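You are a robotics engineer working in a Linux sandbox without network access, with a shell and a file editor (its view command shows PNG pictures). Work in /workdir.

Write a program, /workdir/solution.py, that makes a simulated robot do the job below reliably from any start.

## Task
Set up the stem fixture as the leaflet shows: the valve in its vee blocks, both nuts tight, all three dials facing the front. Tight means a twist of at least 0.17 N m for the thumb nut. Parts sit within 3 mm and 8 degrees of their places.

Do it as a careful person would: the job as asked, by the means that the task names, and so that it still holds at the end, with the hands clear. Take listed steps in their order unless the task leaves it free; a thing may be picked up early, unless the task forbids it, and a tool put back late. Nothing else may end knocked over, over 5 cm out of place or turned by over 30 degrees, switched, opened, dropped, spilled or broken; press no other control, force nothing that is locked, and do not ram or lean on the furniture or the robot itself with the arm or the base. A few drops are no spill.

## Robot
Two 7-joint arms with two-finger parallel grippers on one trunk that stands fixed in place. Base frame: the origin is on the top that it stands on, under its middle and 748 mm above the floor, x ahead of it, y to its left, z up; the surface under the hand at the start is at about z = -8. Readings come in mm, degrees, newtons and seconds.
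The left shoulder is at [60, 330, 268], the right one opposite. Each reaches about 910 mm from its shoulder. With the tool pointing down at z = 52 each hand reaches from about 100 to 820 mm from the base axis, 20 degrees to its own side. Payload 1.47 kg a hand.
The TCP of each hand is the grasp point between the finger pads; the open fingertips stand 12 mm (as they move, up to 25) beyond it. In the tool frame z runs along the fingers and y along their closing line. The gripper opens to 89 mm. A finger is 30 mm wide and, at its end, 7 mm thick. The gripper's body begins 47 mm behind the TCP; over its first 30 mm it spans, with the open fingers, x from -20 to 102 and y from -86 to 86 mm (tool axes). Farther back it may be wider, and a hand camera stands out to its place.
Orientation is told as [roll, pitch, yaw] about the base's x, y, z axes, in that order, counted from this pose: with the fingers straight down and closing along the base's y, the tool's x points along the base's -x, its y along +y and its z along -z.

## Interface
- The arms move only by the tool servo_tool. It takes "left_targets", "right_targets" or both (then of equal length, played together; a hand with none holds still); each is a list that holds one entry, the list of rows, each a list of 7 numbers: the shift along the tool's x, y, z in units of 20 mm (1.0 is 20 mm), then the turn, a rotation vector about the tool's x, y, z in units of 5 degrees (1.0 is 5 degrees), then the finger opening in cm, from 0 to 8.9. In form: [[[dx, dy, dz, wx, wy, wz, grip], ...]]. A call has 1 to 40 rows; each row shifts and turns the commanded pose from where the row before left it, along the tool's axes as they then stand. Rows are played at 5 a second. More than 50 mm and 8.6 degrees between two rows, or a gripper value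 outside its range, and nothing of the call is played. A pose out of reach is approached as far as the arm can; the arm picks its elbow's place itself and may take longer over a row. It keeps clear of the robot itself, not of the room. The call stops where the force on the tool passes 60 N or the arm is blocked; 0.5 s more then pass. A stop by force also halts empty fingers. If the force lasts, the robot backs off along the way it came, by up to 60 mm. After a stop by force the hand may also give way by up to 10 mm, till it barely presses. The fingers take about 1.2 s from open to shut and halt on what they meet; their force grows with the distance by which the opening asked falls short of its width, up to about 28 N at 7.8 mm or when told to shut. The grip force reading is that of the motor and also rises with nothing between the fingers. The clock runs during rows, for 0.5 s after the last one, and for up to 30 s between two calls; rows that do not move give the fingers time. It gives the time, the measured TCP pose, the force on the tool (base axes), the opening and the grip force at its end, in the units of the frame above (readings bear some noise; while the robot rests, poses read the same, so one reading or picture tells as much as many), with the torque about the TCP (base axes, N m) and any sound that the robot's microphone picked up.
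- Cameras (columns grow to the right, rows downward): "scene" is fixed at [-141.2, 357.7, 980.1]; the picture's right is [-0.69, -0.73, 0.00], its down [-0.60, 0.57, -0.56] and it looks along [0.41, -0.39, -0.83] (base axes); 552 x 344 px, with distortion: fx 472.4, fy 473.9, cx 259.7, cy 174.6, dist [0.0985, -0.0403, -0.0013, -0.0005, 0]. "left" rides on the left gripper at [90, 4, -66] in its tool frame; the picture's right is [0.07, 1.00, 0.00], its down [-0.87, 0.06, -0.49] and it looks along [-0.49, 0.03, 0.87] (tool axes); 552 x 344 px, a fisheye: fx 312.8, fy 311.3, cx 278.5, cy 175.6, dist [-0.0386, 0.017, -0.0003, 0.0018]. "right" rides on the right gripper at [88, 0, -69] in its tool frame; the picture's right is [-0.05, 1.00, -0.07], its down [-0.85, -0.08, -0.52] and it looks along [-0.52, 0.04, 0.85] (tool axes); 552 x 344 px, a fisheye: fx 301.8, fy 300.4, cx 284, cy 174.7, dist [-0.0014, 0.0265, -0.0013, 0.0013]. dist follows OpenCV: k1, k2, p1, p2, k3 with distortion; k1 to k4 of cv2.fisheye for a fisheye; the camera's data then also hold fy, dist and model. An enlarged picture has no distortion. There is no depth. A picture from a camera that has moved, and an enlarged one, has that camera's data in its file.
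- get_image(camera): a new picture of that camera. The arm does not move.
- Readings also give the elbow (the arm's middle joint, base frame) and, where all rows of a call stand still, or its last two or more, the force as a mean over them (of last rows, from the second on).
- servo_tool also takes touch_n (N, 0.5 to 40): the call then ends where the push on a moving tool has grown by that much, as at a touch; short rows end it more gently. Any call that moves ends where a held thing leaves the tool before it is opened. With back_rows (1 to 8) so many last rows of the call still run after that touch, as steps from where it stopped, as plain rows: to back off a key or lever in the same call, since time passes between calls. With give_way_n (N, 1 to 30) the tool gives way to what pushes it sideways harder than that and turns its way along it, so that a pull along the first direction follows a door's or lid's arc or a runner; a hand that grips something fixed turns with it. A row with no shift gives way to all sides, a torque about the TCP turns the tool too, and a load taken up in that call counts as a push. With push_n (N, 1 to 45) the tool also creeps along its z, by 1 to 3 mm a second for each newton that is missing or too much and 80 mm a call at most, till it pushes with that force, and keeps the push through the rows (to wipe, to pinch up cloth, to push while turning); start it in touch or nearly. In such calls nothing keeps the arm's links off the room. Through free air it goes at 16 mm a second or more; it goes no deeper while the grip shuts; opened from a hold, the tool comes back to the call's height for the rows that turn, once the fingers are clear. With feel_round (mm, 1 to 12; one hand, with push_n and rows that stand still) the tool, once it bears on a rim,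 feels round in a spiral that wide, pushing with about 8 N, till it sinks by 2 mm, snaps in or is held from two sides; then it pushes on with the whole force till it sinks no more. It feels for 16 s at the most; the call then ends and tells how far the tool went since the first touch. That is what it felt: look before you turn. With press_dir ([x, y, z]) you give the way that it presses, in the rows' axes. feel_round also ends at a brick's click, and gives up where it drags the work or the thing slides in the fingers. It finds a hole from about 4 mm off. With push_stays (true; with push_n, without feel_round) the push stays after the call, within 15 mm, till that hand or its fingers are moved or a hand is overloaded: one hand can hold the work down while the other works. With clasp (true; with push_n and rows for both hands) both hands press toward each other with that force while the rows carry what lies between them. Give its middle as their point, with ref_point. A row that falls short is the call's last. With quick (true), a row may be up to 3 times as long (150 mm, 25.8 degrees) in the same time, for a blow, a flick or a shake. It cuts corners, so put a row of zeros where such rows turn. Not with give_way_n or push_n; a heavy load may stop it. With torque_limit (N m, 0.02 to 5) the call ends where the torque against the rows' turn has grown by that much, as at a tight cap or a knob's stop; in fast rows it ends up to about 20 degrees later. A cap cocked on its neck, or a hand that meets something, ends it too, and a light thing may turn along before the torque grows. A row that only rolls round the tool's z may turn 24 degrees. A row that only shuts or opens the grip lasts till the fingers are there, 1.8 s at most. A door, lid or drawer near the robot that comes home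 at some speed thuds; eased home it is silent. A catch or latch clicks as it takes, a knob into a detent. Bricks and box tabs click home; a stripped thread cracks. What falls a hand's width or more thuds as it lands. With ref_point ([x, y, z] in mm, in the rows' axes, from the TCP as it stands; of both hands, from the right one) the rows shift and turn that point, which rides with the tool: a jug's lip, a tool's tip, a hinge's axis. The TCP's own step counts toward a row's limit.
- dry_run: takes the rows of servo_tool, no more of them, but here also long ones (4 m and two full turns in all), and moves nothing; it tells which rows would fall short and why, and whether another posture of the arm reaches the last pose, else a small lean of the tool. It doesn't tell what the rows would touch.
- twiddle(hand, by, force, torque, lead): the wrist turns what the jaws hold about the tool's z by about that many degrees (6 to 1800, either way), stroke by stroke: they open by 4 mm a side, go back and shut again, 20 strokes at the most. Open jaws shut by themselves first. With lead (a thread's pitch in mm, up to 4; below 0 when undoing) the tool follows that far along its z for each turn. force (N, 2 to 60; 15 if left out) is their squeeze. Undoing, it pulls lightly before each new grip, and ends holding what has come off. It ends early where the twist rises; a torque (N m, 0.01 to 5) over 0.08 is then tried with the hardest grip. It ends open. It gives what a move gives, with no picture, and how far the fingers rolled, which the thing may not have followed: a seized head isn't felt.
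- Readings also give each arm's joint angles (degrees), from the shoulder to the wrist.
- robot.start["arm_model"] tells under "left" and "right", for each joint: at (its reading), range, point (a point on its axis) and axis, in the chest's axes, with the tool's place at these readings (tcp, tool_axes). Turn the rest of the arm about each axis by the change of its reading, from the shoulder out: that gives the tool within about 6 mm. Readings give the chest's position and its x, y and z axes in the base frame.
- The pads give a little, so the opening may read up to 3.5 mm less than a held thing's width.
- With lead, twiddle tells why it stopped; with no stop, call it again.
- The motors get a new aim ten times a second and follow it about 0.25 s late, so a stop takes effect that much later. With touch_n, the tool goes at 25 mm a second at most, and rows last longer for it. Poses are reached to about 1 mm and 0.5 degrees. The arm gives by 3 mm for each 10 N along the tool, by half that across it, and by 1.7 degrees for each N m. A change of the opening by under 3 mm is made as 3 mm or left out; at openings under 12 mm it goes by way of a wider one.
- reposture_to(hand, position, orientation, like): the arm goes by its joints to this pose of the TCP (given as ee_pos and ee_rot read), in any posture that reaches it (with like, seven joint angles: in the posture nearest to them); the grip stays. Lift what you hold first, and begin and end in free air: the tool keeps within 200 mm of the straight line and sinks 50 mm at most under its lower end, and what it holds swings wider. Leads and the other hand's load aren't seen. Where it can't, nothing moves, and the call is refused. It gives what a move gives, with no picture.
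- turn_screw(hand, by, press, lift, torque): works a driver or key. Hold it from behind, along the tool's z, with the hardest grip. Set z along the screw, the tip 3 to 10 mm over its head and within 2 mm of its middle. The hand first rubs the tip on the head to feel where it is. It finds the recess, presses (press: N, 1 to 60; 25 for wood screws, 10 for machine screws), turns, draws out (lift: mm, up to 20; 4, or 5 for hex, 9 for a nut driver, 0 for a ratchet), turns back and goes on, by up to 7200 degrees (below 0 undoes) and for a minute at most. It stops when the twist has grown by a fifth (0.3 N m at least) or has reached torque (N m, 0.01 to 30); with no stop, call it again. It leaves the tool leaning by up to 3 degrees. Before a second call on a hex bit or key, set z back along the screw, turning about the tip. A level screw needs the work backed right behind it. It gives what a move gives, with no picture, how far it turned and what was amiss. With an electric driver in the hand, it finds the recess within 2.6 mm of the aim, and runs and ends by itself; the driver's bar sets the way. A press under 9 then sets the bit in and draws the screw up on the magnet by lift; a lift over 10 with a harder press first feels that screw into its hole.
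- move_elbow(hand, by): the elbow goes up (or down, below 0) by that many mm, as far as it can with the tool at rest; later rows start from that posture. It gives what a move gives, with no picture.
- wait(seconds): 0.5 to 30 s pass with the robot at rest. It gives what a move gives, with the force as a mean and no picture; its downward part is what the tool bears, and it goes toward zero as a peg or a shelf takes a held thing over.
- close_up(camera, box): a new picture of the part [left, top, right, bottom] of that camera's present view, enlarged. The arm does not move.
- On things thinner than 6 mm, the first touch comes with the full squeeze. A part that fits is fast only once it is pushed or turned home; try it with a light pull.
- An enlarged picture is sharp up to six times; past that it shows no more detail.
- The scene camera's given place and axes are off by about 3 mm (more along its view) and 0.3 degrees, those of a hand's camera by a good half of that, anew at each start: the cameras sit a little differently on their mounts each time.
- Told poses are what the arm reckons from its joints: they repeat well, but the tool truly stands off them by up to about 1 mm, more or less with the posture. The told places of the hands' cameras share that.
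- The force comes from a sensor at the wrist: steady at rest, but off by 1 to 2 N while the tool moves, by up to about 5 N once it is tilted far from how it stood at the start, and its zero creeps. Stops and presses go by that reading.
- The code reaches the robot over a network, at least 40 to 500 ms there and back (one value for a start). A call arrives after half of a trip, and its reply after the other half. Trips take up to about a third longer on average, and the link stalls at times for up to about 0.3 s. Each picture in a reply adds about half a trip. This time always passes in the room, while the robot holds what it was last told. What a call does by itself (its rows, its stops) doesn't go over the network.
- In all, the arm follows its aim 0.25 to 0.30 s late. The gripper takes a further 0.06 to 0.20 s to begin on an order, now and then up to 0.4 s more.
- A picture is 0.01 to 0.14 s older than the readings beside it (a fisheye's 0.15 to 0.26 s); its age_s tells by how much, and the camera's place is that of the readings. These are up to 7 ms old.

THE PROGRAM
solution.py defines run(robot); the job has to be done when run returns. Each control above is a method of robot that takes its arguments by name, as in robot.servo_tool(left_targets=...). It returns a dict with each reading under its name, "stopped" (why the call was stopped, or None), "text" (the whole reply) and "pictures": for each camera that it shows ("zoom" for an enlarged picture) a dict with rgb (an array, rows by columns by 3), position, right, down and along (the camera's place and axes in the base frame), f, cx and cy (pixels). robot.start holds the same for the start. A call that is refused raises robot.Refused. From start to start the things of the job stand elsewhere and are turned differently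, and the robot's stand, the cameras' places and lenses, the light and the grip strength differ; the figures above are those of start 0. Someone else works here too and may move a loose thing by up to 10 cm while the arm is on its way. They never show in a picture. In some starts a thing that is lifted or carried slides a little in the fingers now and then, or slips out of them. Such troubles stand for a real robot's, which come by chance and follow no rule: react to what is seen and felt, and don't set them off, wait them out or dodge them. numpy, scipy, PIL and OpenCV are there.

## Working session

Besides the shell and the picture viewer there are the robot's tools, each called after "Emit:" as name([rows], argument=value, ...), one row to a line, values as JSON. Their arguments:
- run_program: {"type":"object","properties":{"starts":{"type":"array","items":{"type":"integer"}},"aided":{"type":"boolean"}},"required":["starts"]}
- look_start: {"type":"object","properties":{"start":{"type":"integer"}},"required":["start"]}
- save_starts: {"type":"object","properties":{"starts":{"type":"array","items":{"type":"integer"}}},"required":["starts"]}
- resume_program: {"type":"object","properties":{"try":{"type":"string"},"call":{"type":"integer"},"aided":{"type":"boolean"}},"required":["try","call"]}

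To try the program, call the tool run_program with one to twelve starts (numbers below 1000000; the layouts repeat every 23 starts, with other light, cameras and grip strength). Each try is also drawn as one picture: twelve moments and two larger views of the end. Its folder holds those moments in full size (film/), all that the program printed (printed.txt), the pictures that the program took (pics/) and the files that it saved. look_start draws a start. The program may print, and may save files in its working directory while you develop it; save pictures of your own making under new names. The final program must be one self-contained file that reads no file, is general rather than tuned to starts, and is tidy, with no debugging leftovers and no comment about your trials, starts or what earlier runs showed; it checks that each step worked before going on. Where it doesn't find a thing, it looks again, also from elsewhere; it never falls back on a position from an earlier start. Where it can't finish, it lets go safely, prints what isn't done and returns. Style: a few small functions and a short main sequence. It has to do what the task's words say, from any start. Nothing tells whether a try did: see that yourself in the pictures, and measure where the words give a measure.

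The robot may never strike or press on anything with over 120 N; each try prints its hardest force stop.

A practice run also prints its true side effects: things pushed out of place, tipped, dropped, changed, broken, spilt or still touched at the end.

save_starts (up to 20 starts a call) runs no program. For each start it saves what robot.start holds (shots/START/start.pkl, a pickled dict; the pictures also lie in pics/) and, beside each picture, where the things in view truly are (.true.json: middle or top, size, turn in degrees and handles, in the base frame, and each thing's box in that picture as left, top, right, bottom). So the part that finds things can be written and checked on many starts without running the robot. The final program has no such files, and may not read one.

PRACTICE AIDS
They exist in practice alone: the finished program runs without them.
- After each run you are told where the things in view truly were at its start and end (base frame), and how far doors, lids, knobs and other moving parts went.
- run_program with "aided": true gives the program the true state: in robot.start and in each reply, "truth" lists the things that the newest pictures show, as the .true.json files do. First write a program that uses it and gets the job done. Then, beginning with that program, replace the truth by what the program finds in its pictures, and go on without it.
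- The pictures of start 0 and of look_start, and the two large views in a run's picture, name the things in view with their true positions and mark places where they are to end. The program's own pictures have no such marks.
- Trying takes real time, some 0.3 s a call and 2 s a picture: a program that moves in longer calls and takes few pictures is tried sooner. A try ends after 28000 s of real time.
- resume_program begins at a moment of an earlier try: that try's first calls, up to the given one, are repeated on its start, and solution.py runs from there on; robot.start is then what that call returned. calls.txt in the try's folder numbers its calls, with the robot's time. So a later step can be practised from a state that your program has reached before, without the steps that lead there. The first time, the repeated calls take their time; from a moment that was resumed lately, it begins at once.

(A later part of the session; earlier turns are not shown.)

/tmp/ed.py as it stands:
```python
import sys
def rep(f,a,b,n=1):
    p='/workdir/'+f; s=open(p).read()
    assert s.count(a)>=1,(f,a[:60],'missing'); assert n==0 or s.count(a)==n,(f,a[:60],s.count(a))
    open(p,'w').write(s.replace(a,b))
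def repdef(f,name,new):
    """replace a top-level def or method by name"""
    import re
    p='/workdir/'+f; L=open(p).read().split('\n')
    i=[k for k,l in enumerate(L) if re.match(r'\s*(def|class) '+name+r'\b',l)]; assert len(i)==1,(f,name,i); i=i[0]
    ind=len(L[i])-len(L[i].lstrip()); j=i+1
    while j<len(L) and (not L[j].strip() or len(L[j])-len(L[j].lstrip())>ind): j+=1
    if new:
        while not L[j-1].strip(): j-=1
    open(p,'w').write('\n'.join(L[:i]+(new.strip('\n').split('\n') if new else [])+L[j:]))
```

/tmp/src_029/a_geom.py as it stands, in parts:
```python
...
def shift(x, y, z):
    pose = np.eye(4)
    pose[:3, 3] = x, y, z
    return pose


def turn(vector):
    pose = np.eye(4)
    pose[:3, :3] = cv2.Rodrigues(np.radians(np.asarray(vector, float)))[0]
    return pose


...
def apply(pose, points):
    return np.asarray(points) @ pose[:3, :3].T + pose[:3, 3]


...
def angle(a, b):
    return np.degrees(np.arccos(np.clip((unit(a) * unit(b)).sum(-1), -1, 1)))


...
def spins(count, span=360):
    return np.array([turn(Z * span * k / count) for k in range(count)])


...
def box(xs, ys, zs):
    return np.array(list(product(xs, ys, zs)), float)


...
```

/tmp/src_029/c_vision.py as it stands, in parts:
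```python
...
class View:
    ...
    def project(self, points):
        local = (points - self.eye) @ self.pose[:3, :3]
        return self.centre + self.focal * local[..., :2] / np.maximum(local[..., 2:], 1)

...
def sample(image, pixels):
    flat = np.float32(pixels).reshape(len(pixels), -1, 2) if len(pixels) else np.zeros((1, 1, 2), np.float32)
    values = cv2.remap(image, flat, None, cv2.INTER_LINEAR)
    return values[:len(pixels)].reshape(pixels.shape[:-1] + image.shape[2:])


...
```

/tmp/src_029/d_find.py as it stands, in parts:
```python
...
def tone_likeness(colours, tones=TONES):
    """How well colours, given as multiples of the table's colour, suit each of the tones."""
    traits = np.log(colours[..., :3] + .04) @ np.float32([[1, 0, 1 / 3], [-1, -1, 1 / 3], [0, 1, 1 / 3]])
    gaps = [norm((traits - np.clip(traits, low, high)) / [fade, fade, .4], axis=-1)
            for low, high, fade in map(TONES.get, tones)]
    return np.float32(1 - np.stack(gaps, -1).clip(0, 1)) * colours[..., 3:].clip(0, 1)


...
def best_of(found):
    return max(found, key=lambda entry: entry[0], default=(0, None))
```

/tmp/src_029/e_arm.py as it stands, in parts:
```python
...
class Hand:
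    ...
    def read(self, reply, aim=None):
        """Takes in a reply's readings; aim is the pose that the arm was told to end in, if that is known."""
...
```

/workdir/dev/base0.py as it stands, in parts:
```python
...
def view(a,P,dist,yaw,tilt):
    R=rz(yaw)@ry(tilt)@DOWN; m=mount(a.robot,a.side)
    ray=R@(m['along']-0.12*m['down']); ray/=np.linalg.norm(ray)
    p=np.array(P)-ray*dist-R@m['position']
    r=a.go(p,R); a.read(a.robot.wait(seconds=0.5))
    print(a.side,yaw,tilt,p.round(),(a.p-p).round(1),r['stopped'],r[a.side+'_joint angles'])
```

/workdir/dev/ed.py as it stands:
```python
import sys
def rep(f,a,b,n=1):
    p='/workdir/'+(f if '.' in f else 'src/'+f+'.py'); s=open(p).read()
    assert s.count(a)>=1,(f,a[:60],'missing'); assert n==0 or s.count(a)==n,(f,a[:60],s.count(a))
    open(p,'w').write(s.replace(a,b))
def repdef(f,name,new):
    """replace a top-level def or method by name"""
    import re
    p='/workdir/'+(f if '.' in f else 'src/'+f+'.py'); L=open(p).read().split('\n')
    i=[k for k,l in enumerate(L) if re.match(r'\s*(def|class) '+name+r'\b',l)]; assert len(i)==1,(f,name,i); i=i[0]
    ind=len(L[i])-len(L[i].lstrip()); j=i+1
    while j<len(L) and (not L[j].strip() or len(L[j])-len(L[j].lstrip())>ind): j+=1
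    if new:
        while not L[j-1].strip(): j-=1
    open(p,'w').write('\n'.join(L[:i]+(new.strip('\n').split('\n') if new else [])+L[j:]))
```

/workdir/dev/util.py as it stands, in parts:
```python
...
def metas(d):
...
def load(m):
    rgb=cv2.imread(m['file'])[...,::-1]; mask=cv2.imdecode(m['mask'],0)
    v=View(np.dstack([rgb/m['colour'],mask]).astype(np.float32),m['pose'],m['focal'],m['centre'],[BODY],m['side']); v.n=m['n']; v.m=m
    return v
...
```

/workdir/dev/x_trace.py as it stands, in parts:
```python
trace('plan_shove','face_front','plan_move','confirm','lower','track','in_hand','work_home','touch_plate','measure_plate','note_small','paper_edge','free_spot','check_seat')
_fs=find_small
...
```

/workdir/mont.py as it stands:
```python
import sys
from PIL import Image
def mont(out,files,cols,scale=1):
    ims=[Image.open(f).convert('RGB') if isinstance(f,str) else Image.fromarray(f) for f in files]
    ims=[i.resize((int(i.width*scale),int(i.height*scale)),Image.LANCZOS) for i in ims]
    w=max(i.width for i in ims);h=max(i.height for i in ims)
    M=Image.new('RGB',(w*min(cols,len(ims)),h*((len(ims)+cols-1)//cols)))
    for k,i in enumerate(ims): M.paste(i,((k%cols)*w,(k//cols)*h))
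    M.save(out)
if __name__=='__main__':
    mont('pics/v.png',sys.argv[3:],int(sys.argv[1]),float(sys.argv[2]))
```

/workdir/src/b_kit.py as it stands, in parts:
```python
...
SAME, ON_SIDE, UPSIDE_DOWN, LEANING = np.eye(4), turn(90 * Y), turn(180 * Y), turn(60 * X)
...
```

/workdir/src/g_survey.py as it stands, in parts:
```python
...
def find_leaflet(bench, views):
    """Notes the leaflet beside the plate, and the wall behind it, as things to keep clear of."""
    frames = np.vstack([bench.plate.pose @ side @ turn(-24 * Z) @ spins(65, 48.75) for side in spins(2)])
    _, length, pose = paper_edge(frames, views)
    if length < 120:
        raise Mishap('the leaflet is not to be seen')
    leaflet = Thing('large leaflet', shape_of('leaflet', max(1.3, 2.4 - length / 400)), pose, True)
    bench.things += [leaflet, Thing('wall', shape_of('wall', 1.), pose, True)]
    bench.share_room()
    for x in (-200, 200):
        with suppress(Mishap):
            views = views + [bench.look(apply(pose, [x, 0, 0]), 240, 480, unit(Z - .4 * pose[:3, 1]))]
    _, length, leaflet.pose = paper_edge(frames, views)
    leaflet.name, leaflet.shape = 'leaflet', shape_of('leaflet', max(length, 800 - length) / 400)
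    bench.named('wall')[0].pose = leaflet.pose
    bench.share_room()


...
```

```bash
cd /workdir && cat > /tmp/e.py <<'E'
exec(open('/workdir/dev/ed.py').read())
repdef('d_find','paper_edge','''def best_run(votes):
    """The run down one column of votes that has the greatest sum: (sum, its first and last rows, column)."""
    total = np.cumsum(votes, 0)
    gain = total - np.minimum.accumulate(total)
    last, column = np.unravel_index(gain.argmax(), gain.shape)
    return gain.max(), [total[:last + 1, column].argmin(), last], column


def paper_edge(frames, views):
    """The length and pose of the foot of a leaning sheet, where the table most clearly gives way to paper.

    It is looked for along the x and ahead on the y of each frame.
    """
    xs, ys, found = np.arange(-420., 421, 4), np.arange(130., 331, 4), []
    maps = [np.dstack([tone_likeness(view.image, ['paper', 'table']), view.image[..., 3]]) for view in views]

    def tones(plane, rows):
        points = apply(plane, box(xs, rows, [0])).reshape(len(xs), -1, 3)
        return np.moveaxis([sample(m, view.project(points)) for m, view in zip(maps, views)], 3, 0)

    for frame in frames:
        paper, table, seen = tones(frame, ys)
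        votes = (paper[..., 3:] * table[..., 1:-2] * table[..., :-3]).sum(0) / seen[..., 3:].sum(0).clip(1)
        strength, ends, row = best_run(votes - .25)
        found.append((strength, frame @ shift(xs[ends].mean(), ys[row + 2], 0)))
    _, line = best_of(found)
    paper, table, seen = tones(line @ LEANING, np.arange(8, 90, 8))
    _, ends, _ = best_run(((paper - table).sum(0) / seen.sum(0).clip(1)).mean(1, keepdims=True) - .05)
    return np.ptp(xs[ends]) + 2, line @ shift(xs[ends].mean() + 2, 0, 0)
''')
rep('g_survey','_, length, pose = paper_edge','length, pose = paper_edge')
rep('g_survey','_, length, leaflet.pose = paper_edge','length, leaflet.pose = paper_edge')
E
python3 /tmp/e.py; cat > /tmp/tl.py <<'E'
exec(open('/workdir/dev/util.py').read())
seen=set()
for d in sorted(glob.glob('runs/*/views.pkl'),reverse=True):
    d=os.path.dirname(d); st=int(d.split('start')[1].split('_')[0]); r=int(d[5:8])
    if st in seen or r<14: continue
    try:
        ms=metas(d)
        if ms[0]['call']>25 or len(ms)<8: continue
        pl=[T for n,T,f in ms[2]['things'] if n=='plate'][0]
        k=max(i for i,m in enumerate(ms[:6]) if any(n=='large leaflet' for n,_,_ in m['things']))
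        views=[load(m) for m in ms[:k+1]]
    except Exception as e: continue
    seen.add(st)
    frames = np.vstack([pl @ side @ turn(-24 * Z) @ spins(65, 48.75) for side in spins(2)])
    l0,p0=paper_edge(frames,views[:2]); l,p=paper_edge(frames,views)
    old=[T for n,T,f in ms[k+1]['things'] if n=='leaflet'][0]
    h=202*max(1.3,2.4-l0/400); c=(inv(p)@p0)[0,3]
    print(f'{st}/{st%23}: {l0:.0f} margin {h-abs(c)-l/2:.0f} | {l:.0f} d{(inv(old)@p)[0,3]:.0f},{(inv(old)@p)[1,3]:.0f},{angle(old[:3,0],p[:3,0]):.1f}',end=' ;  ',flush=True)
E
python3 /tmp/tl.py
```

```text
517/11: 426 margin 59 | 422 d-2,0,0.0 ;  402/11: 422 margin 59 | 422 d-3,0,0.0 ;  356/11: 422 margin 60 | 418 d-0,0,0.0 ;  245/15: 418 margin 65 | 418 d1,0,0.0 ;  244/14: 434 margin 49 | 434 d-0,0,0.0 ;  243/13: 418 margin 65 | 418 d28,0,0.0 ;  242/12: 458 margin 34 | 454 d-2,-0,0.0 ;  172/11: 430 margin 53 | 426 d-3,0,0.0 ;  448/11: 426 margin 54 | 426 d-2,0,0.0 ;  379/11: 422 margin 59 | 422 d-1,0,0.0 ;  264/11: 430 margin 55 | 426 d-5,0,0.0 ;  241/11: 430 margin 50 | 430 d-9,-0,0.0 ;  195/11: 434 margin 50 | 430 d-10,0,0.0 ;  80/11: 422 margin 56 | 430 d-5,0,0.0 ;  68/22: 438 margin 45 | 438 d-1,0,0.0 ;  67/21: 410 margin 72 | 410 d-0,-0,0.0 ;  66/20: 410 margin 51 | 434 d1,0,0.0 ;  65/19: 434 margin 49 | 434 d5,0,0.0 ;  64/18: 434 margin 47 | 434 d-2,0,0.0 ;  63/17: 450 margin 38 | 450 d-0,0,0.0 ;  62/16: 430 margin 52 | 426 d6,-0,0.0 ;  61/15: 418 margin 65 | 418 d2,0,0.0 ;  53/7: 458 margin 34 | 458 d-4,-0,0.0 ;  52/6: 462 margin 30 | 462 d2,0,0.0 ;  49/3: 394 margin 89 | 394 d-1,0,0.0 ;  60/14: 438 margin 49 | 430 d3,0,0.0 ;  59/13: 430 margin 55 | 426 d3,0,0.0 ;  58/12: 454 margin 38 | 450 d-4,0,0.0 ;  57/11: 426 margin 59 | 422 d-2,0,0.0 ;  56/10: 442 margin 40 | 446 d0,0,0.0 ;  54/8: 422 margin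 61 | 418 d0,0,0.0 ;  48/2: 418 margin 65 | 414 d2,0,0.0 ;  44/21: 406 margin 72 | 406 d2,0,0.0 ;  26/3: 390 margin 93 | 390 d-0,0,0.0 ;  55/9: 410 margin 75 | 406 d1,0,0.0 ;  51/5: 450 margin 37 | 446 d1,-0,0.0 ;  50/4: 446 margin 40 | 446 d-2,-0,0.0 ;  47/1: 458 margin 30 | 462 d2,-0,0.0 ;  46/0: 410 margin 74 | 406 d1,0,0.0 ;  45/22: 442 margin 38 | 442 d2,0,0.0 ;  42/19: 430 margin 52 | 430 d-2,0,0.0 ;  41/18: 430 margin 49 | 434 d4,0,0.0 ;  40/17: 458 margin 35 | 454 d-3,0,0.0 ;  39/16: 422 margin 58 | 422 d4,0,0.0 ;  38/15: 418 margin 65 | 418 d2,0,0.0 ;  36/13: 426 margin 57 | 422 d2,-0,0.0 ;  34/11: 434 margin 51 | 426 d-8,0,0.0 ;  33/10: 442 margin 42 | 442 d-0,0,0.0 ;  31/8: 418 margin 63 | 418 d-0,0,0.0 ;  29/6: 454 margin 32 | 458 d0,0,0.0 ;  25/2: 410 margin 71 | 414 d2,-0,0.0 ;  43/20: 434 margin 49 | 434 d1,0,0.0 ;  37/14: 438 margin 45 | 434 d4,-0,0.0 ;  35/12: 462 margin 34 | 454 d-2,-0,0.0 ;  30/7: 454 margin 34 | 454 d2,-0,0.0 ;  28/5: 446 margin 39 | 442 d4,-0,0.0 ;  27/4: 450 margin 38 | 446 d0,-0,0.0 ;  24/1: 462 margin 33 | 458 d4,0,0.0 ;  23/0: 402 margin 79 | 406 d-0,0,0.0 ;  11/11: 430 margin 51 | 426 d-9,0,0.0 ;  32/9: 410 margin 74 | 406 d3,0,0.0 ;  3/3: 398 margin 84 | 398 d1,0,0.0 ;  22/22: 438 margin 41 | 442 d5,0,0.0 ;  19/19: 430 margin 51 | 430 d9,0,0.0 ;  12/12: 458 margin 34 | 454 d-2,-0,0.0 ;  1/1: 458 margin 33 | 458 d-0,0,0.0 ;  21/21: 406 margin 74 | 406 d0,0,0.0 ;  20/20: 426 margin 55 | 430 d2,-0,0.8 ;  18/18: 434 margin 48 | 434 d4,0,0.0 ;  17/17: 458 margin 34 | 454 d0,-0,0.0 ;  16/16: 426 margin 59 | 422 d13,-0,0.0 ;  15/15: 418 margin 65 | 418 d4,0,0.0 ;  14/14: 330 margin 39 | 442 d1,0,0.0 ;  13/13: 422 margin 60 | 422 d2,0,0.0 ;  8/8: 422 margin 55 | 426 d0,2,0.3 ;  7/7: 458 margin 34 | 458 d2,-1,0.6 ;  6/6: 458 margin 30 |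 462 d0,-1,0.2 ;  5/5: 410 margin 33 | 450 d1,0,0.6 ;  4/4: 442 margin 42 | 442 d1,-2,0.0 ;  2/2: 410 margin 72 | 410 d2,-3,0.7 ;  10/10: 446 margin 40 | 446 d1,-1,0.4 ;  
```

```bash
cd /workdir && ./ms.sh 33 517 | cut -c1-200; cat src/h_plan.py
```

```text
517: S0@135 S1@159 S2@193 S3@217 S4@240 S5@272 S6@296 S7@321 S8@357 [373 stopped in row 1 (left hand): the held thing lef] S9@430 S10@479 S11@503 S12@537 S13@592 S14@674 S15@779 [1307 dial cannot be g
# ---------------------------------------------------------------- choosing a hand and a grip

PLAY = 9.  # how much wider than a part the fingers open


@dataclass
class Plan:
    """A hand takes a part of that width at the tool pose pick and lets it go at place."""
    cost: float = np.inf
    part: Thing = None
    hand: Hand = None
    width: float = 0.
    pick: np.ndarray = None
    place: np.ndarray = None

    @property
    def goal(self):
        return self.place @ inv(self.pick) @ self.part.pose


@lru_cache
def grips(name, scale):
    """For each way to grip a part: its width, tool poses in the part's frame and their costs."""
    ways, corners = [], shape_of(name, scale).corners
    options = box(np.arange(0, 360, 7.5), [-10, -5, 0, 5, 10], [-7, -3, 0, 2.5, 5, 8, 12])
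    for frame, width, across, along, cost in GRIPS[name]:
        frame, tip = moved_to(frame, frame[:3, 3] * scale), fingertip(width * scale)
        tools = np.array([frame @ turn(pitch * Y) @ DOWN @ shift(off, 0, depth - tip) for pitch, off, depth in options])
        patch = apply(frame, box(np.linspace(-across, across, 7), [0], np.linspace(-along, along, 7)) * scale)
        inside = np.array([apply_each(inv(tools), point) for point in patch])
        held = ramp(np.minimum(15.5 - abs(inside[..., 0]), tip - inside[..., 2]), 0, 4).mean(0)
        proud = corners[abs(apply(inv(frame), corners)[:, 1]) > width * scale / 2 + .5][::4]
        for corner in proud:
            spot = apply_each(inv(tools), corner)
            held[(abs(spot[:, 0]) < 17) & (spot[:, 2] < tip + 1.5)] = 0
        costs = cost + 2.5 * ramp(held, .7, .1) ** 2 + (options[:, 1] / 18) ** 2 + options[:, 2] / 200
        ways.append((width * scale, tools[held > .17], costs[held > .17]))
    return ways


def plan_move(bench, part, goals, goal_costs):
    """The cheapest way to take a part to one of the goals in one go."""
    relief, best = bench.relief(part), Plan()
    starts = part.pose @ symmetries(part.name)
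    for lean, (width, tools, costs) in product((5, 68), grips(part.name, bench.scale)):
        picks, places = starts[:, None] @ tools, goals[:, None] @ tools
        steep = [poses[..., 2, 2] < -np.cos(np.radians(lean)) for poses in (picks, places)]
        usable = steep[0].any(0) & steep[1].any(0) & (costs + .5 + (lean > 5) < best.cost)
        if not usable.any():
            continue
        pick_costs, place_costs = (handling_costs(bench, relief, poses, chosen & usable, width)
                                   for poses, chosen in zip((picks, places), steep))
        place_costs += np.reshape(goal_costs, (-1, 1))
        for hand, own in zip(bench.hands, pick_costs):
            eyes = apply_each(picks[np.isfinite(own)], hand.mount[:3, 3]) + 70 * Z
            own[np.isfinite(own)] += 3 * bench.screened(part.middle, eyes)
        totals = costs + pick_costs.min(1) + place_costs.min(1) + [[.15 * hand.parked] for hand in bench.hands]
        h, k = np.unravel_index(totals.argmin(), totals.shape)
        if totals[h, k] < best.cost:
            best = Plan(totals[h, k], part, bench.hands[h], width,
                        picks[pick_costs[h, :, k].argmin(), k], places[place_costs[h, :, k].argmin(), k])
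    return best


def handling_costs(bench, relief, poses, chosen, width):
    """For each hand and each of the chosen tool poses: the cost of opening or shutting the fingers there."""
    costs = np.full((2, *chosen.shape), np.inf)
    costs[:, chosen] = [hand.strain(poses[chosen]) for hand in bench.hands]
    chosen = np.isfinite(costs).any(0)
    jaws = fingers(round(width), round(width + PLAY)).skin
    costs[:, chosen] += relief.crowding(poses[chosen], jaws)
    for hand, own in zip(bench.hands, costs):
        chosen = np.isfinite(own)
        own[chosen] += np.where(relief.headroom(poses[chosen], hand.body.skin[::3])[2] > 4, 0, np.inf)
    return costs


def free_spot(bench, part):
    """A clear spot of the table that both hands reach well, away from where a part lies."""
    spots = box(range(160, 620, 20), range(-500, 501, 20), [bench.floor])
    spots = spots[in_work_area(bench, spots, -50)]
    relief, poses = bench.relief(part), np.array([shift(*spot) for spot in spots])
    costs = sum(ramp(abs(norm((spots - hand.shoulder)[:, :2], axis=1) - 430), 50, 500) for hand in bench.hands)
    for radius, weight in ((10, 9), (30, 9), (50, 3), (70, .6), (100, .2)):
        costs += weight * (relief.headroom(poses, ring(radius, 1))[2] < 0)
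    costs += 2 * ramp(bench.plate.shape.outside(apply(inv(bench.plate.pose), spots)), 110, 50)
    return spots[(costs + (norm(spots - part.middle, axis=1) < 60)).argmin()]


def plan_aside(bench, part):
    """The cheapest way to lay a part on a clear spot, if possible in a handier way."""
    spot, rolls = free_spot(bench, part), spins(2) if part.name in ROUND else symmetries(part.name)
    gaps = (0, 4, 14) if part.name in ('nut', 'bush') else (0,)
    choices = list(product(enumerate(RESTS[part.name]), spins(12), rolls, gaps))
    goals = [laid(part.shape, spin @ rest @ roll, spot + gap * Z) for (_, rest), spin, roll, gap in choices]
    costs = [20 * rank * (part.name not in ('dial', 'valve')) + gap / 2 for (rank, _), _, _, gap in choices]
    return plan_move(bench, part, np.array(goals), costs)


def on_tiptoe(lean, roll):
    """The tool pose, leaning and rolled by so much, that has the shut fingers' lowest edge just over the origin."""
    pose = turn(lean * Y) @ DOWN @ turn(roll * Z)
    corners = apply(pose, np.vstack(fingers(0, 0).solids[:2]))
    return shift(*3 * Z - corners[corners[:, 2] < corners[:, 2].min() + 1].mean(0)) @ pose


def touches(bench, part):
    """Where fingers can drag a part by its top, or push it after a run-up: rows of (spot, run-up, cost)."""
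    points = apply(part.pose, np.outer([0, .7, .15, .5], part.shape.corners[:, 2].min() * Z))
    spots = [level_at(bench, point) for point in points]
    heights = -Relief([part], bench.floor).headroom(np.array([shift(*spot) for spot in spots]), [0 * Z])[0]
    drags = [(spot + max(0, height - 8) * Z, 0, 0) for spot, height in zip(spots, heights) if part.name not in ROUND]
    return drags + [(spot, run_up, cost) for spot, cost in zip(spots, (1, 4)) for run_up in (25, 35, 50, 90)]


def plan_shove(bench, part):
    """The cheapest way to get a part toward a clear spot with shut fingers."""
    reliefs, plans = [bench.relief()] + 4 * [bench.relief(part)], [Plan()]
    wanted = unit((free_spot(bench, part) - part.middle) * [1, 1, 0])
    tips = np.vstack([spins(36) @ on_tiptoe(*turns) for turns in product((0, 20, 30, 38, 45, 52), (0, -90, 90))])
    for hand, veer, (spot, run_up, cost) in product(bench.hands, range(-105, 106, 15), touches(bench, part)):
        way = apply(turn(veer * Z), wanted)
        path = [shift(*spot + gone * way) @ tips for gone in np.linspace(-run_up, max(30, 60 - run_up), 4)]
        blocked = reliefs[1].headroom(np.array([shift(*40 * way + 3 * Z) @ part.pose]), part.shape.skin)[0] < 0
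        costs = cost + hand.strain(path[0]) + hand.strain(path[-1]) + abs(veer) / 60 + 6 * blocked
        for relief, poses in zip(reliefs[run_up == 0:], path):
            costs[costs < np.inf] += relief.crowding(poses[costs < np.inf], hand.skin(0, 0))
        plans.append(Plan(costs.min(), part, hand, 0, path[0][costs.argmin()], path[-1][costs.argmin()]))
    return min(plans, key=lambda plan: plan.cost)


def plan_turn(bench, part, goal):
    """The cheapest way to turn a part at its place to a goal, with a grip from straight above."""
    height, width = np.multiply(TURNING_GRIPS[part.name], bench.scale)
    tools = shift(0, 0, height + fingertip(width)) @ spins(24 if part.name in ROUND else 2) @ DOWN
    picks, places, plans = part.pose @ tools, goal @ tools, [Plan()]
    for hand in bench.hands:
        costs = hand.strain(picks) + hand.strain(places) + .15 * hand.parked
        plans.append(Plan(costs.min(), part, hand, width, picks[costs.argmin()], places[costs.argmin()]))
    return min(plans, key=lambda plan: plan.cost)


def rehearsed(bench, planner, *arguments):
    """The planner's cheapest plan that the robot says the arm can follow, with the fingers set for the part."""
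    for _ in range(12):
        plan = planner(bench, *arguments)
        if not plan.hand:
            break
        bench.make_room(plan.hand)
        bench.limber(plan.hand)
        plan.hand.grip(plan.width + PLAY)
        hand, relief, way = plan.hand, bench.relief(plan.part), [plan.hand.aim]
        load = apply(inv(plan.pick) @ plan.part.pose, plan.part.shape.corners)
        for goal, roll in ((plan.pick, hand.roll), (plan.place, 0)):
            leg = hand.route(way[-1], roll, goal, relief, load) or []
            way += leg[::len(leg) // 16 + 1] + leg[-1:] + [goal]
            if not leg or not hand.reaches(way):
                hand.snags.append(goal)
                break
        else:
            return plan
    return Plan()
```

```bash
cd /workdir && ./ms.sh 33 517 | cut -c150-1500; cat src/j_job.py; grep -n "def shove" -A25 src/i_carry.py
```

```text
@537 S13@592 S14@674 S15@779 [1307 dial cannot be gripped] [1337 dial cannot be gripped] [1367 dial cannot be gripped] [1397 dial cannot be gripped] [1427 dial cannot be gripped] [1457 dial cannot be gripped] [1487 dial cannot be gripped] [1517 dial cannot be gripped] [1547 dial cannot be gripped] [1577 dial cannot be gripped] [1607 dial cannot be gripped] [1637 dial cannot be gripped] [1667 dial cannot be gripped] [1697 dial cannot be gripped] [1727 dial cannot be gripped] [1757 dial cannot be gripped] [1787 dial cannot be gripped] [1817 dial cannot be gripped] 
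# ---------------------------------------------------------------- the job

# The leaflet's steps: a part, and where its middle belongs along the plate and over the table.
STEPS = ([('vee block', x, PLATE_TOP + 15.8) for x in VEE_PINS] + [('end stop', x, PLATE_TOP + 18.65) for x in STOP_PINS]
         + [('valve', np.mean(STOP_PINS), PLATE_TOP + 27.4)] + [('pillar', x, PLATE_TOP + 24.85) for x in STUDS]
         + [('bridge', 0, BRIDGE_TOP - 5.7)] + [('nut', x, BRIDGE_TOP + 7.15) for x in STUDS]
         + [('bush', x, BRIDGE_TOP - 1.7) for x in GAUGE_HOLES] + [('dial', x, BRIDGE_TOP + 30.6) for x in GAUGE_HOLES])
RECHECKS = STEPS[-3:-1]  # the dials that a later one may have brushed
THREAD, PITCH, TIGHTENING = 7.2, 1.15, .25  # a nut's way along the thread, its way in one turn, its twist in N m
ATTEMPTS = 30


def seat_of(bench, name, x, z):
    return bench.plate.pose @ shift(x * bench.scale, 0, z * bench.scale) @ turn(-90 * Y * (name == 'valve'))


def lay_aside(bench, part):
    """Lays a part, or else a neighbour that hems it in, on a clear spot; failing that, shoves it."""
    for other in sorted(bench.loose(), key=lambda thing: norm(thing.middle - part.middle))[:3]:
        if norm(other.middle - part.middle) < other.shape.radius + 70:
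            views = examine(bench, other)
            plan = rehearsed(bench, plan_aside, other)
            if plan.hand:
                carry(bench, plan, views)
                return confirm(bench, other, [portrait(bench, plan.hand, other)])
    plan = rehearsed(bench, plan_shove, part)
    if plan.hand:
        return shove(bench, plan)
    bench.forget(part)
    raise Mishap(f'the {part.name} cannot be gripped')


def lies_on_plate(bench, part):
    corners = apply(inv(bench.plate.pose) @ part.pose, part.shape.corners)
    return (abs(corners[:, :2]) < bench.plate.shape.corners.max(0)[:2] - 3).all(1).any()


def will_be_hemmed_in(bench, part):
    """Whether the finished fixture would keep the fingers from a part."""
    later = copy(bench)
    later.things = [thing for thing in bench.things if thing.fixed]
    later.things += [Thing(step[0], shape_of(step[0], bench.scale), seat_of(bench, *step)) for step in STEPS]
    return norm(part.middle - bench.plate.middle) < 230 and not plan_aside(later, part).hand


def check_seat(bench, part, least_views=1):
    """Makes sure, if need be from more sides, that a part sits at its place, and sees which way a dial faces."""
    views, goal, dial = [], part.pose, part.name == 'dial'
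    hand = min(bench.hands, key=lambda h: distance(h.pose, goal))
    for side, leeway in ((0, .15), (-.8, .22), (.8, .3)):
        if side or distance(hand.pose, goal) > 130:
            hand = bench.aim(part.middle, 230, unit(Z + side * bench.plate.pose[:3, 1]))
        views.append(portrait(bench, hand, part))
        score, pose = best_of(refine(part.shape, start, views, (1, 1, 3, 3, 3, 8), known=True)
                              for start in goal @ spins(12 if dial else 1))
        in_place = norm((pose - goal)[:3, 3] * [.7, .7, 1]) < 2.5 + dial and angle(pose[:3, 2], goal[:3, 2]) < 6
        part.fixed = in_place and score > max(.35, USUAL_MATCH[part.name] - leeway)
        if part.fixed and len(views) >= least_views:
            part.pose = goal @ turn(bearing((inv(goal) @ pose)[:, 0]) * Z * dial)
            return
    starts = [shift(0, 0, height) @ goal for height in range(0, 60, 4)] + list(goal @ (spins(12) if dial else [UPSIDE_DOWN]))
    score, part.pose = best_of(track(part.shape, start, views, FREE, 10, True) for start in starts)
    if score < .35:
        bench.forget(part)
    raise Mishap(f'the {part.name} does not sit at its place')


def take_again(bench, part, goal):
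    """Grips a part on the fixture so that it can be turned to a goal."""
    plan = rehearsed(bench, plan_turn, part, goal)
    if not plan.hand:
        raise Mishap(f'the {part.name} cannot be gripped')
    hover_over(bench, plan)
    grasp(plan)
    return plan


def screw_down(bench, nut, seat):
    """Turns a nut till it has withstood the tightening twist twice; tells whether it has, down on the bridge."""
    plan, stalls = take_again(bench, nut, nut.pose), 0
    hand = plan.hand
    for _ in range(8):
        lead = PITCH if hand.pose[2, 3] - plan.pick[2, 3] > seat[2, 3] - nut.pose[2, 3] + 1 else .05
        hand.read(hand.robot.twiddle(hand=hand.side, by=1080, lead=lead, torque=TIGHTENING))
        stalls = stalls + 1 if 'rose to the torque' in hand.reply['text'] else 0
        if stalls == 2:
            break
    let_go(plan)
    nut.pose = seat
    check_seat(bench, nut)
    return stalls == 2


def face_front(bench, dial, seat):
    """Tells whether a dial is seen to stand straight in its bush and face the front, and else turns it that way."""
    if dial.fixed:
        check_seat(bench, dial, 2)
    off = bearing((inv(seat) @ dial.pose)[:, 0])
    if dial.fixed and abs(off) <= 3:
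        return True
    plan = take_again(bench, dial, seat @ turn((off - np.clip(off, -120, 120)) * Z))
    plan.hand.move(plan.place)
    let_go(plan)
    dial.pose, dial.fixed = plan.goal, True
    return False


def better_laid_aside(bench, part, goals, costs):
    """Whether a part gets to a goal more easily if it is set down and taken anew on the way."""
    direct = plan_move(bench, part, goals, costs).cost
    aside = plan_aside(bench, part) if direct > 5 else Plan()
    return aside.hand and aside.cost + plan_move(bench, Thing(part.name, part.shape, aside.goal), goals, costs).cost < direct - 1


def bring(bench, name, seat):
    """One move toward having a part of that name at its seat; gives the part once it is there."""
    find_again(bench, name)
    strays = [part for part in bench.loose()
              if lies_on_plate(bench, part) or (name == 'bridge' and will_be_hemmed_in(bench, part))]
    if strays and [part.name for part in strays] != [name]:
        return lay_aside(bench, max(strays, key=lambda part: part.middle[2]))
    if not bench.loose(name):
        raise Mishap(f'no {name} is to be found')
    goals = seat @ (spins(24) if name == 'dial' else symmetries(name))
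    costs = (name == 'dial') * 2 * np.sqrt(angle(goals[:, :3, 0], seat[:3, 0]) / 180)
    part = min(strays or bench.loose(name), key=lambda p: plan_move(bench, p, goals, costs).cost)
    if better_laid_aside(bench, part, goals, costs):
        return lay_aside(bench, part)
    views = examine(bench, part)
    plan = rehearsed(bench, plan_move, part, goals, costs)
    if not plan.hand:
        return lay_aside(bench, part)
    carry(bench, plan, views, bench.named('bridge')[0] if name in ('bush', 'dial') else bench.plate)
    check_seat(bench, part)
    return part


def set_dial(bench, seat):
    """One move toward having a dial in a bush and facing the front; tells whether it does."""
    for dial in bench.named('dial'):
        if distance(dial.pose, seat) < 7:
            return face_front(bench, dial, seat)
    bring(bench, 'dial', seat)
    return False


def persist(step, *arguments):
    """Repeats a step till it gives a result, also after mishaps."""
    trouble = 'it does not come right'
    for _ in range(ATTEMPTS):
        try:
            if result := step(*arguments):
                return result
        except Mishap as mishap:
            trouble = str(mishap)
    raise Mishap(trouble)


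def fit(bench, name, x, z):
    """Does one of the leaflet's steps."""
    seat = seat_of(bench, name, x, z)
    if name == 'dial':
        persist(set_dial, bench, seat)
    elif name == 'nut':
        persist(screw_down, bench, persist(bring, bench, name, seat @ shift(0, 0, THREAD)), seat)
    else:
        persist(bring, bench, name, seat)


def survey(bench):
    views = find_plate(bench)
    find_leaflet(bench, views)
    measure_plate(bench)
    find_tray(bench, views)
    search(bench, COUNTS, bench.plate.middle)
    settle_heights(bench)


def run(robot):
    bench, to_do = Bench(robot), STEPS + RECHECKS
    try:
        survey(bench)
        while to_do:
            fit(bench, *to_do[0])
            to_do.pop(0)
    except Mishap as mishap:
        print(f'Not done: {", ".join(name for name, _, _ in dict.fromkeys(to_do))} ({mishap}).')
    for hand in bench.hands:
        with suppress(Mishap):
            bench.park(hand)
237:def shove(bench, plan):
238-    """Pushes or drags a part along with shut fingers; it then has to be found anew."""
239-    hand = plan.hand
240-    hover_over(bench, plan)
241-    hand.grip(0)
242-    if hand.move(plan.pick, 3, touch_n=3.5):
243-        hand.move(plan.place, 4, touch_n=10)
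244-    elif distance(hand.pose, plan.pick) < 9:
245-        hand.move(plan.place @ inv(plan.pick) @ hand.aim, 3, push_n=4, press_dir=(-hand.pose[2, :3]).tolist())
246-    hand.rise(60)
247-    hand.snags.append(plan.pick)
248-    plan.part.pose = plan.goal
249-    bench.forget(plan.part)
250-
251-
252-def put_back(bench, plan, held):
253-    """Sets a part that is still held down where it was taken or, failing that, on what is under it."""
254-    hand = plan.hand
255-    if hand.width > 2:
256-        hand.snags.append(plan.place)
257-        with suppress(Mishap):
258-            bench.travel(hand, shift(0, 0, 40) @ plan.pick, bench.relief(plan.part), [apply(held, plan.part.shape.skin)])
259-    if hand.width > 2:
260-        hand.rise(plan.pick[2, 3] - hand.pose[2, 3] - 2, 3, touch_n=3)
261-        let_go(plan)
262-    plan.part.pose = hand.pose @ held
```

```bash
cd /workdir && grep -E "plan_shove|\] shove" runs/033_start517/log.txt | cut -c1-260 | head -24
```

```text
[805 t1632 c108] plan_shove [ dial(930.8 148.2 14.8|x-139 z76/30)] -> [8.86 dial(930.8 148.2 14.8|x-139 z76/30) left 0 (889.9 128.0 31.4|x-0 z135/-0) (830.0 131.1 31.4|x-0 z135/-0)] cpu 1.6
[845 t1696 c120] plan_shove [ dial(918.4 146.4 13.9|x-142 z75/26)] -> [8.13 dial(918.4 146.4 13.9|x-142 z75/26) left 0 (872.9 128.9 25.8|x-90 z142/-0) (815.8 147.2 25.8|x-90 z142/-0)] cpu 1.6
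[887 t1765 c132] plan_shove [ dial(919.0 145.7 14.8|x-142 z75/26)] -> [10.63 dial(919.0 145.7 14.8|x-142 z75/26) left 0 (896.8 139.3 46.1|x-80 z128/10) (836.8 142.3 46.1|x-80 z128/10)] cpu 1.8
[928 t1831 c145] plan_shove [ dial(920.5 144.8 13.2|x-140 z76/26)] -> [12.47 dial(920.5 144.8 13.2|x-140 z76/26) left 0 (888.5 131.2 33.0|x10 z135/10) (828.6 134.3 33.0|x10 z135/10)] cpu 1.8
[967 t1898 c158] plan_shove [ dial(922.0 145.1 14.0|x-143 z75/25)] -> [12.87 dial(922.0 145.1 14.0|x-143 z75/25) left 0 (876.8 131.4 25.7|x-110 z142/-20) (816.9 134.5 25.7|x-110 z142/-20)] cpu 1.7
[1012 t1971 c170] plan_shove [ dial(922.6 144.5 14.4|x-142 z76/25)] -> [15.77 dial(922.6 144.5 14.4|x-142 z76/25) left 0 (883.6 128.5 32.0|x-20 z142/-20) (824.9 116.1 32.0|x-20 z142/-20)] cpu 1.8
[1051 t2039 c183] plan_shove [ dial(923.2 144.4 14.4|x-141 z76/26)] -> [17.01 dial(923.2 144.4 14.4|x-141 z76/26) left 0 (900.9 138.0 45.2|x-80 z128/10) (841.0 141.2 45.2|x-80 z128/10)] cpu 1.9
[1093 t2109 c195] plan_shove [ dial(924.4 142.7 14.7|x-142 z75/26)] -> [18.52 dial(924.4 142.7 14.7|x-142 z75/26) left 0 (879.4 128.6 26.6|x-110 z142/-20) (819.5 131.9 26.6|x-110 z142/-20)] cpu 1.7
[1138 t2183 c207] plan_shove [ dial(925.3 142.8 14.1|x-141 z76/26)] -> [20.86 dial(925.3 142.8 14.1|x-141 z76/26) left 0 (908.0 139.1 52.0|x-0 z128/-0) (849.2 126.8 52.0|x-0 z128/-0)] cpu 1.7
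[1179 t2251 c220] plan_shove [ dial(926.1 143.7 14.1|x-143 z76/24)] -> [23.34 dial(926.1 143.7 14.1|x-143 z76/24) left 0 (903.7 137.7 45.2|x-80 z128/10) (843.8 140.9 45.2|x-80 z128/10)] cpu 1.9
[1220 t2321 c234] plan_shove [ dial(926.8 142.0 14.8|x-144 z75/24)] -> [23.81 dial(926.8 142.0 14.8|x-144 z75/24) left 0 (887.5 126.9 31.9|x-20 z142/-20) (828.7 114.7 31.9|x-20 z142/-20)] cpu 1.9
[1262 t2394 c247] plan_shove [ dial(927.9 141.3 14.8|x-144 z75/25)] -> [25.47 dial(927.9 141.3 14.8|x-144 z75/25) left 0 (882.6 127.8 26.7|x-110 z142/-20) (822.7 131.3 26.7|x-110 z142/-20)] cpu 1.9
[1307 t2470 c261] plan_shove [ dial(928.6 140.9 14.7|x-143 z75/25)] -> [inf None None 0.00 None None] cpu 1.9
[1337 t2518 c274] plan_shove [ dial(928.9 140.9 14.0|x-143 z75/25)] -> [inf None None 0.00 None None] cpu 1.9
[1367 t2566 c287] plan_shove [ dial(929.2 141.0 13.6|x-142 z76/25)] -> [inf None None 0.00 None None] cpu 2.0
[1397 t2614 c301] plan_shove [ dial(928.6 140.9 14.5|x-143 z75/25)] -> [inf None None 0.00 None None] cpu 1.9
[1427 t2662 c314] plan_shove [ dial(928.6 140.9 14.3|x-143 z76/25)] -> [inf None None 0.00 None None] cpu 2.0
[1457 t2712 c326] plan_shove [ dial(928.8 140.8 14.2|x-143 z75/25)] -> [inf None None 0.00 None None] cpu 1.9
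[1487 t2762 c340] plan_shove [ dial(928.8 141.0 14.2|x-142 z76/25)] -> [inf None None 0.00 None None] cpu 2.0
[1517 t2810 c353] plan_shove [ dial(928.8 140.8 14.3|x-143 z76/25)] -> [inf None None 0.00 None None] cpu 2.0
[1547 t2858 c366] plan_shove [ dial(928.9 140.8 14.2|x-143 z75/25)] -> [inf None None 0.00 None None] cpu 1.9
[1577 t2907 c379] plan_shove [ dial(929.0 141.0 14.1|x-143 z75/25)] -> [inf None None 0.00 None None] cpu 1.9
[1607 t2955 c391] plan_shove [ dial(928.8 141.0 14.1|x-142 z76/25)] -> [inf None None 0.00 None None] cpu 1.9
[1637 t3004 c404] plan_shove [ dial(928.6 140.9 14.5|x-143 z75/25)] -> [inf None None 0.00 None None] cpu 1.9
```

```bash
cd /workdir && sed -n 60,132p src/b_kit.py; sed -n 1,110p src/i_carry.py; ls runs/033_start517/ck*; cat resume.txt 2>/dev/null
```

```text
            [ring(5.05, 7.15, pose) for pose in (SAME, UPSIDE_DOWN)]),
    'bush': ([('brass', lathe([(10.3, 1.7), (10.3, 9), (9.8, 9.5)])), ('brass', lathe([(6.3, -9.5), (6.4, 1.7)]))],
             [ring(5.4, 9.5), ring(4.3, 9.5, UPSIDE_DOWN)]),
    'dial': ([('case', lathe([(17.65, -8.8), (17.65, 5.5)], turn(90 * X))),
              ('face', lathe([(18.9, 5.5), (18.9, 7.9), (17.9, 8.9)], turn(90 * X))),
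              rod((2.9, 17), (2.9, 25.2)), rod((6.4, -17.6), (6.4, -22.2)),
              rod((3.65, -22.2), (3.65, -43), (1.7, -46)), rod((1.7, -46), (1.7, -57.5), (.8, -60))],
             [ring(1.9, 8.9, turn(90 * X)), np.array([[.6, -8.9, 2], [.5, -8.9, 15], [-.5, -8.9, 15], [-.6, -8.9, 2]])]),
}
COUNTS = {'vee block': 2, 'end stop': 2, 'valve': 1, 'pillar': 2, 'bridge': 1, 'nut': 2, 'bush': 3, 'dial': 3}
SMALL = 'vee block', 'bush', 'nut', 'end stop', 'pillar', 'dial'
ROUND, SUPPORTS = ('end stop', 'valve', 'pillar', 'nut', 'bush'), ('plate', 'tray')

# How well a close picture of each part usually matches its drawing.
USUAL_MATCH = {'vee block': .8, 'end stop': .65, 'valve': .5, 'pillar': .68, 'bridge': .8, 'nut': .65, 'bush': .72, 'dial': .57}

# The ways in which a part can lie, from the handiest to the least handy.
RESTS = {
    'vee block': [SAME, ON_SIDE, turn(90 * X), UPSIDE_DOWN],
    'end stop': [SAME, ON_SIDE, UPSIDE_DOWN],
    'valve': [turn(84 * Y), ON_SIDE, UPSIDE_DOWN],
    'pillar': [SAME, ON_SIDE],
    'bridge': [SAME, turn(90 * X)],
    'nut': [SAME, ON_SIDE, UPSIDE_DOWN, turn(52 * Y)],
    'bush': [SAME, ON_SIDE, UPSIDE_DOWN, turn(71 * Y)],
    'dial': [turn(75 * Y), turn(75 * Y) @ turn(180 * Z), turn(-90 * X), turn(90 * X)],
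}

# The radii between which a part's top face is plain only if the part stands upright.
PLAIN_TOPS = {'nut': (6.5, 9.5), 'end stop': (2, 6.5)}

# Where a part can be gripped: a frame between the pads with its y along the closing line, the width,
# the half sizes of the patch that a pad can touch (along the frame's x and z), and the cost of choosing that grip.
ACROSS, ENDWISE = turn(90 * Z), turn(90 * X) @ spins(2)
GRIPS = {
    'vee block': [(ACROSS, 18.8, 15, 15, 0), (SAME, 39.2, 9, 15, .1)] + [(frame, 31.6, 9, 15, 3) for frame in ENDWISE],
    'end stop': [(SAME, 18.9, 0, 18, 0)] + [(frame, 37.3, 6, 6, 3) for frame in ENDWISE],
    'valve': [(shift(0, 0, z), 7, 0, 13, abs(z - 6) / 40) for z in (-6, 6, 16, 28)],
    'pillar': [(SAME, 18.4, 0, 24, 0), (ENDWISE[0], 49.7, 6, 6, 3)],
    'bridge': [(shift(x, 0, 0), 29.6, 15, 5.5, abs(x) / 30) for x in (-44, -22, 0, 22, 44)],
    'nut': [(shift(0, 0, 2.6), 23.6, 0, 4.5, 0)] + [(frame, 14.3, 6, 6, 3) for frame in ENDWISE],
    'bush': [(shift(0, 0, 5.5), 20.4, 0, 3.8, 0), (shift(0, 0, -3.9), 12.7, 0, 5.5, .3)]
            + [(frame, 19, 5, 5, 3) for frame in ENDWISE],
    'dial': [(spin, 17.8, 11, 15, 0) for spin in spins(2)]
            + [(spin @ turn(skew * Y) @ ACROSS, 37.5, 8.8, 0, .2 + abs(skew) / 40)
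               for skew in (0, -30, 30, -50, 50) for spin in spins(2)]
            + [(shift(0, 0, -40) @ spin, 7.4, 0, 3, 4) for spin in spins(12)],
}

# For turning a part at its place from straight above: the height of the fingertips on it, and its width there.
TURNING_GRIPS = {'nut': (-2.4, 23.6), 'dial': (13, 17.8)}


@lru_cache
def shape_of(name, scale):
    return Shape(*DRAWINGS[name], scale)


def symmetries(name):
    """The turns that leave a part looking the same."""
    turns = spins(24 if name in ROUND else 1 if name == 'dial' else 2)
    return np.vstack([turns, turns @ UPSIDE_DOWN]) if name in ('pillar', 'bridge') else turns


def resting_turns(name, handy):
    """The orientations in which to look for a part: the usual ones or the others."""
    rests = RESTS[name][:1] if handy else RESTS[name][1:]
    if name == 'dial':
        rests = RESTS[name] if handy else [SAME] + [turn(lean * Y) @ spin for lean in (70, 100) for spin in spins(8)]
    count, span = (15, 180) if name in ('vee block', 'pillar') else (30, 360)
    return [spin @ rest for rest in rests for spin in spins(1 if name in ROUND and abs(rest[2, 2]) > .99 else count, span)]


# ---------------------------------------------------------------- taking and carrying

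def above(pose, relief, skin, clearance, least):
    """The pose raised by at least `least`, and so far that the skin clears everything."""
    return shift(0, 0, max(least, clearance - relief.headroom(np.array([pose]), skin)[1, 0])) @ pose


def withdrawn(pose, height):
    """A tool pose raised in such a way that open fingers slide off what is between them."""
    way = Z - pose[:3, 1] * pose[2, 1]
    return shift(*way / way[2] * height) @ pose


def among(bench, view, subject):
    """The view with everything near its subject as what may hide that."""
    view.screens = [thing for thing in bench.things if thing is not subject and thing.name != 'wall'
                    and norm(thing.middle - subject.middle) < thing.shape.radius + subject.shape.radius + 50]
    return view


def portrait(bench, hand, part):
    return among(bench, bench.picture(hand, part.middle, part.shape.radius + 25), part)


def relocate(bench, part, views):
    """Brings a part's pose up to date, also if it lies another way up; tells whether the views show it."""
    score, pose = best_of(track(part.shape, start, views, freedom(part.name, start), 10, part.name == 'valve')
                          for start in look_alikes(part.name, part.pose))
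    found = [(score + .06 + .05 * (freedom(part.name, pose) == ON_LEVEL), score, pose)]
    for view, handy in product(views[-2:], (True, False)) if part.name in SMALL and score < SURE else ():
        _, guess = find_small(part.name, part.shape, level_at(bench, part.middle), view.without(view.screens, 1), handy)
        if guess is not None:
            score, pose = refine(part.shape, guess, views, freedom(part.name, guess))
            found.append((score + .05 * (freedom(part.name, pose) == ON_LEVEL), score, pose))
    _, score, pose = best_of(found)
    if score < .35:
        return False
    part.pose = pose
    if part.name in PLAIN_TOPS and freedom(part.name, pose) == ON_LEVEL:
        part.pose = way_up(part.shape, pose, views[-1], np.multiply(PLAIN_TOPS[part.name], bench.scale))
    if part.name == 'dial' and abs(pose[2, 1]) > .97:
        flat = laid(part.shape, swing(pose[:3, 1], pose[2, 1] * Z) @ pose, level_at(bench, part.middle))
        _, part.pose = best_of([(.7 * score, pose), track(part.shape, flat, views, ON_LEVEL, 10)])
    return True


def confirm(bench, part, views):
    """Finds a part in the views or else by a look from above; forgets it if it is gone."""
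    if not (relocate(bench, part, views) or relocate(bench, part, [portrait(bench, bench.aim(part.middle, 260), part)])):
        bench.forget(part)
        bench.false_finds.append(part)
        raise Mishap(f'the {part.name} is not where it was')


def examine(bench, part):
    """Close looks from two sides at a part that does not stand on a face; gives the pictures."""
    if freedom(part.name, part.pose) != FREE:
        return []
    across = .35 * unit(np.cross(Z, part.pose[:3, 2] + .2 * part.pose[:3, 0]))
    views = [portrait(bench, bench.aim(part.middle, 220, unit(Z + side)), part) for side in (across, -across)]
    confirm(bench, part, views)
    return views


def hover_over(bench, plan):
    hand, relief = plan.hand, bench.relief()
    bench.make_room(hand)
    if not bench.travel(hand, above(plan.pick, relief, hand.skin(plan.width, WIDE_OPEN), 20, 50), relief):
        hand.snags.append(plan.pick)
        raise Mishap(f'the {plan.part.name} is out of reach')


def last_look(bench, plan, views):
    """Brings the hand over a part and corrects the plan by where that now lies."""
    hand, part, before = plan.hand, plan.part, plan.part.pose
    hover_over(bench, plan)
    hover = hand.pose
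    confirm(bench, part, [*views, portrait(bench, hand, part)])
    if distance(hand.pose, hover) > 3:
        hover_over(bench, plan)
    part.pose = min(part.pose @ symmetries(part.name), key=lambda pose: norm(pose - before))
    if distance(before, part.pose) > 8 or norm(rotation_vector(inv(before) @ part.pose)) > 20:
        raise Mishap(f'the {part.name} has moved')
    if part.name in ROUND:
        part.pose = moved_to(swing(before[:3, 2], part.pose[:3, 2]) @ before, part.pose[:3, 3])
    plan.pick = part.pose @ inv(before) @ plan.pick


def holds(plan):
    return -3.5 < plan.hand.width - plan.width < 2.8


def grasp(plan):
    """Lowers the fingers round a part and shuts them."""
    hand, pick = plan.hand, plan.pick
    hand.grip(plan.width + PLAY)
    hand.follow([withdrawn(pick, hand.pose[2, 3] - pick[2, 3] - 5)])
    if hand.move(pick, 4, touch_n=4) or distance(hand.pose, pick) < 2.5:
        hand.grip(0)
        if holds(plan):
            return
    hand.snags.append(pick)
    let_go(plan)
    raise Mishap(f'the fingers did not get hold of the {plan.part.name}')


def let_go(plan):
    hand = plan.hand
    hand.grip(plan.width + PLAY)
    clear = withdrawn(hand.aim, 55)
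runs/033_start517/ck135.pkl
runs/033_start517/ck159.pkl
runs/033_start517/ck193.pkl
runs/033_start517/ck217.pkl
runs/033_start517/ck240.pkl
runs/033_start517/ck272.pkl
runs/033_start517/ck296.pkl
runs/033_start517/ck321.pkl
runs/033_start517/ck357.pkl
runs/033_start517/ck430.pkl
runs/033_start517/ck479.pkl
runs/033_start517/ck503.pkl
runs/033_start517/ck537.pkl
runs/033_start517/ck592.pkl
runs/033_start517/ck674.pkl
runs/033_start517/ck779.pkl
/workdir/runs/027_start68/ck407.pkl
```

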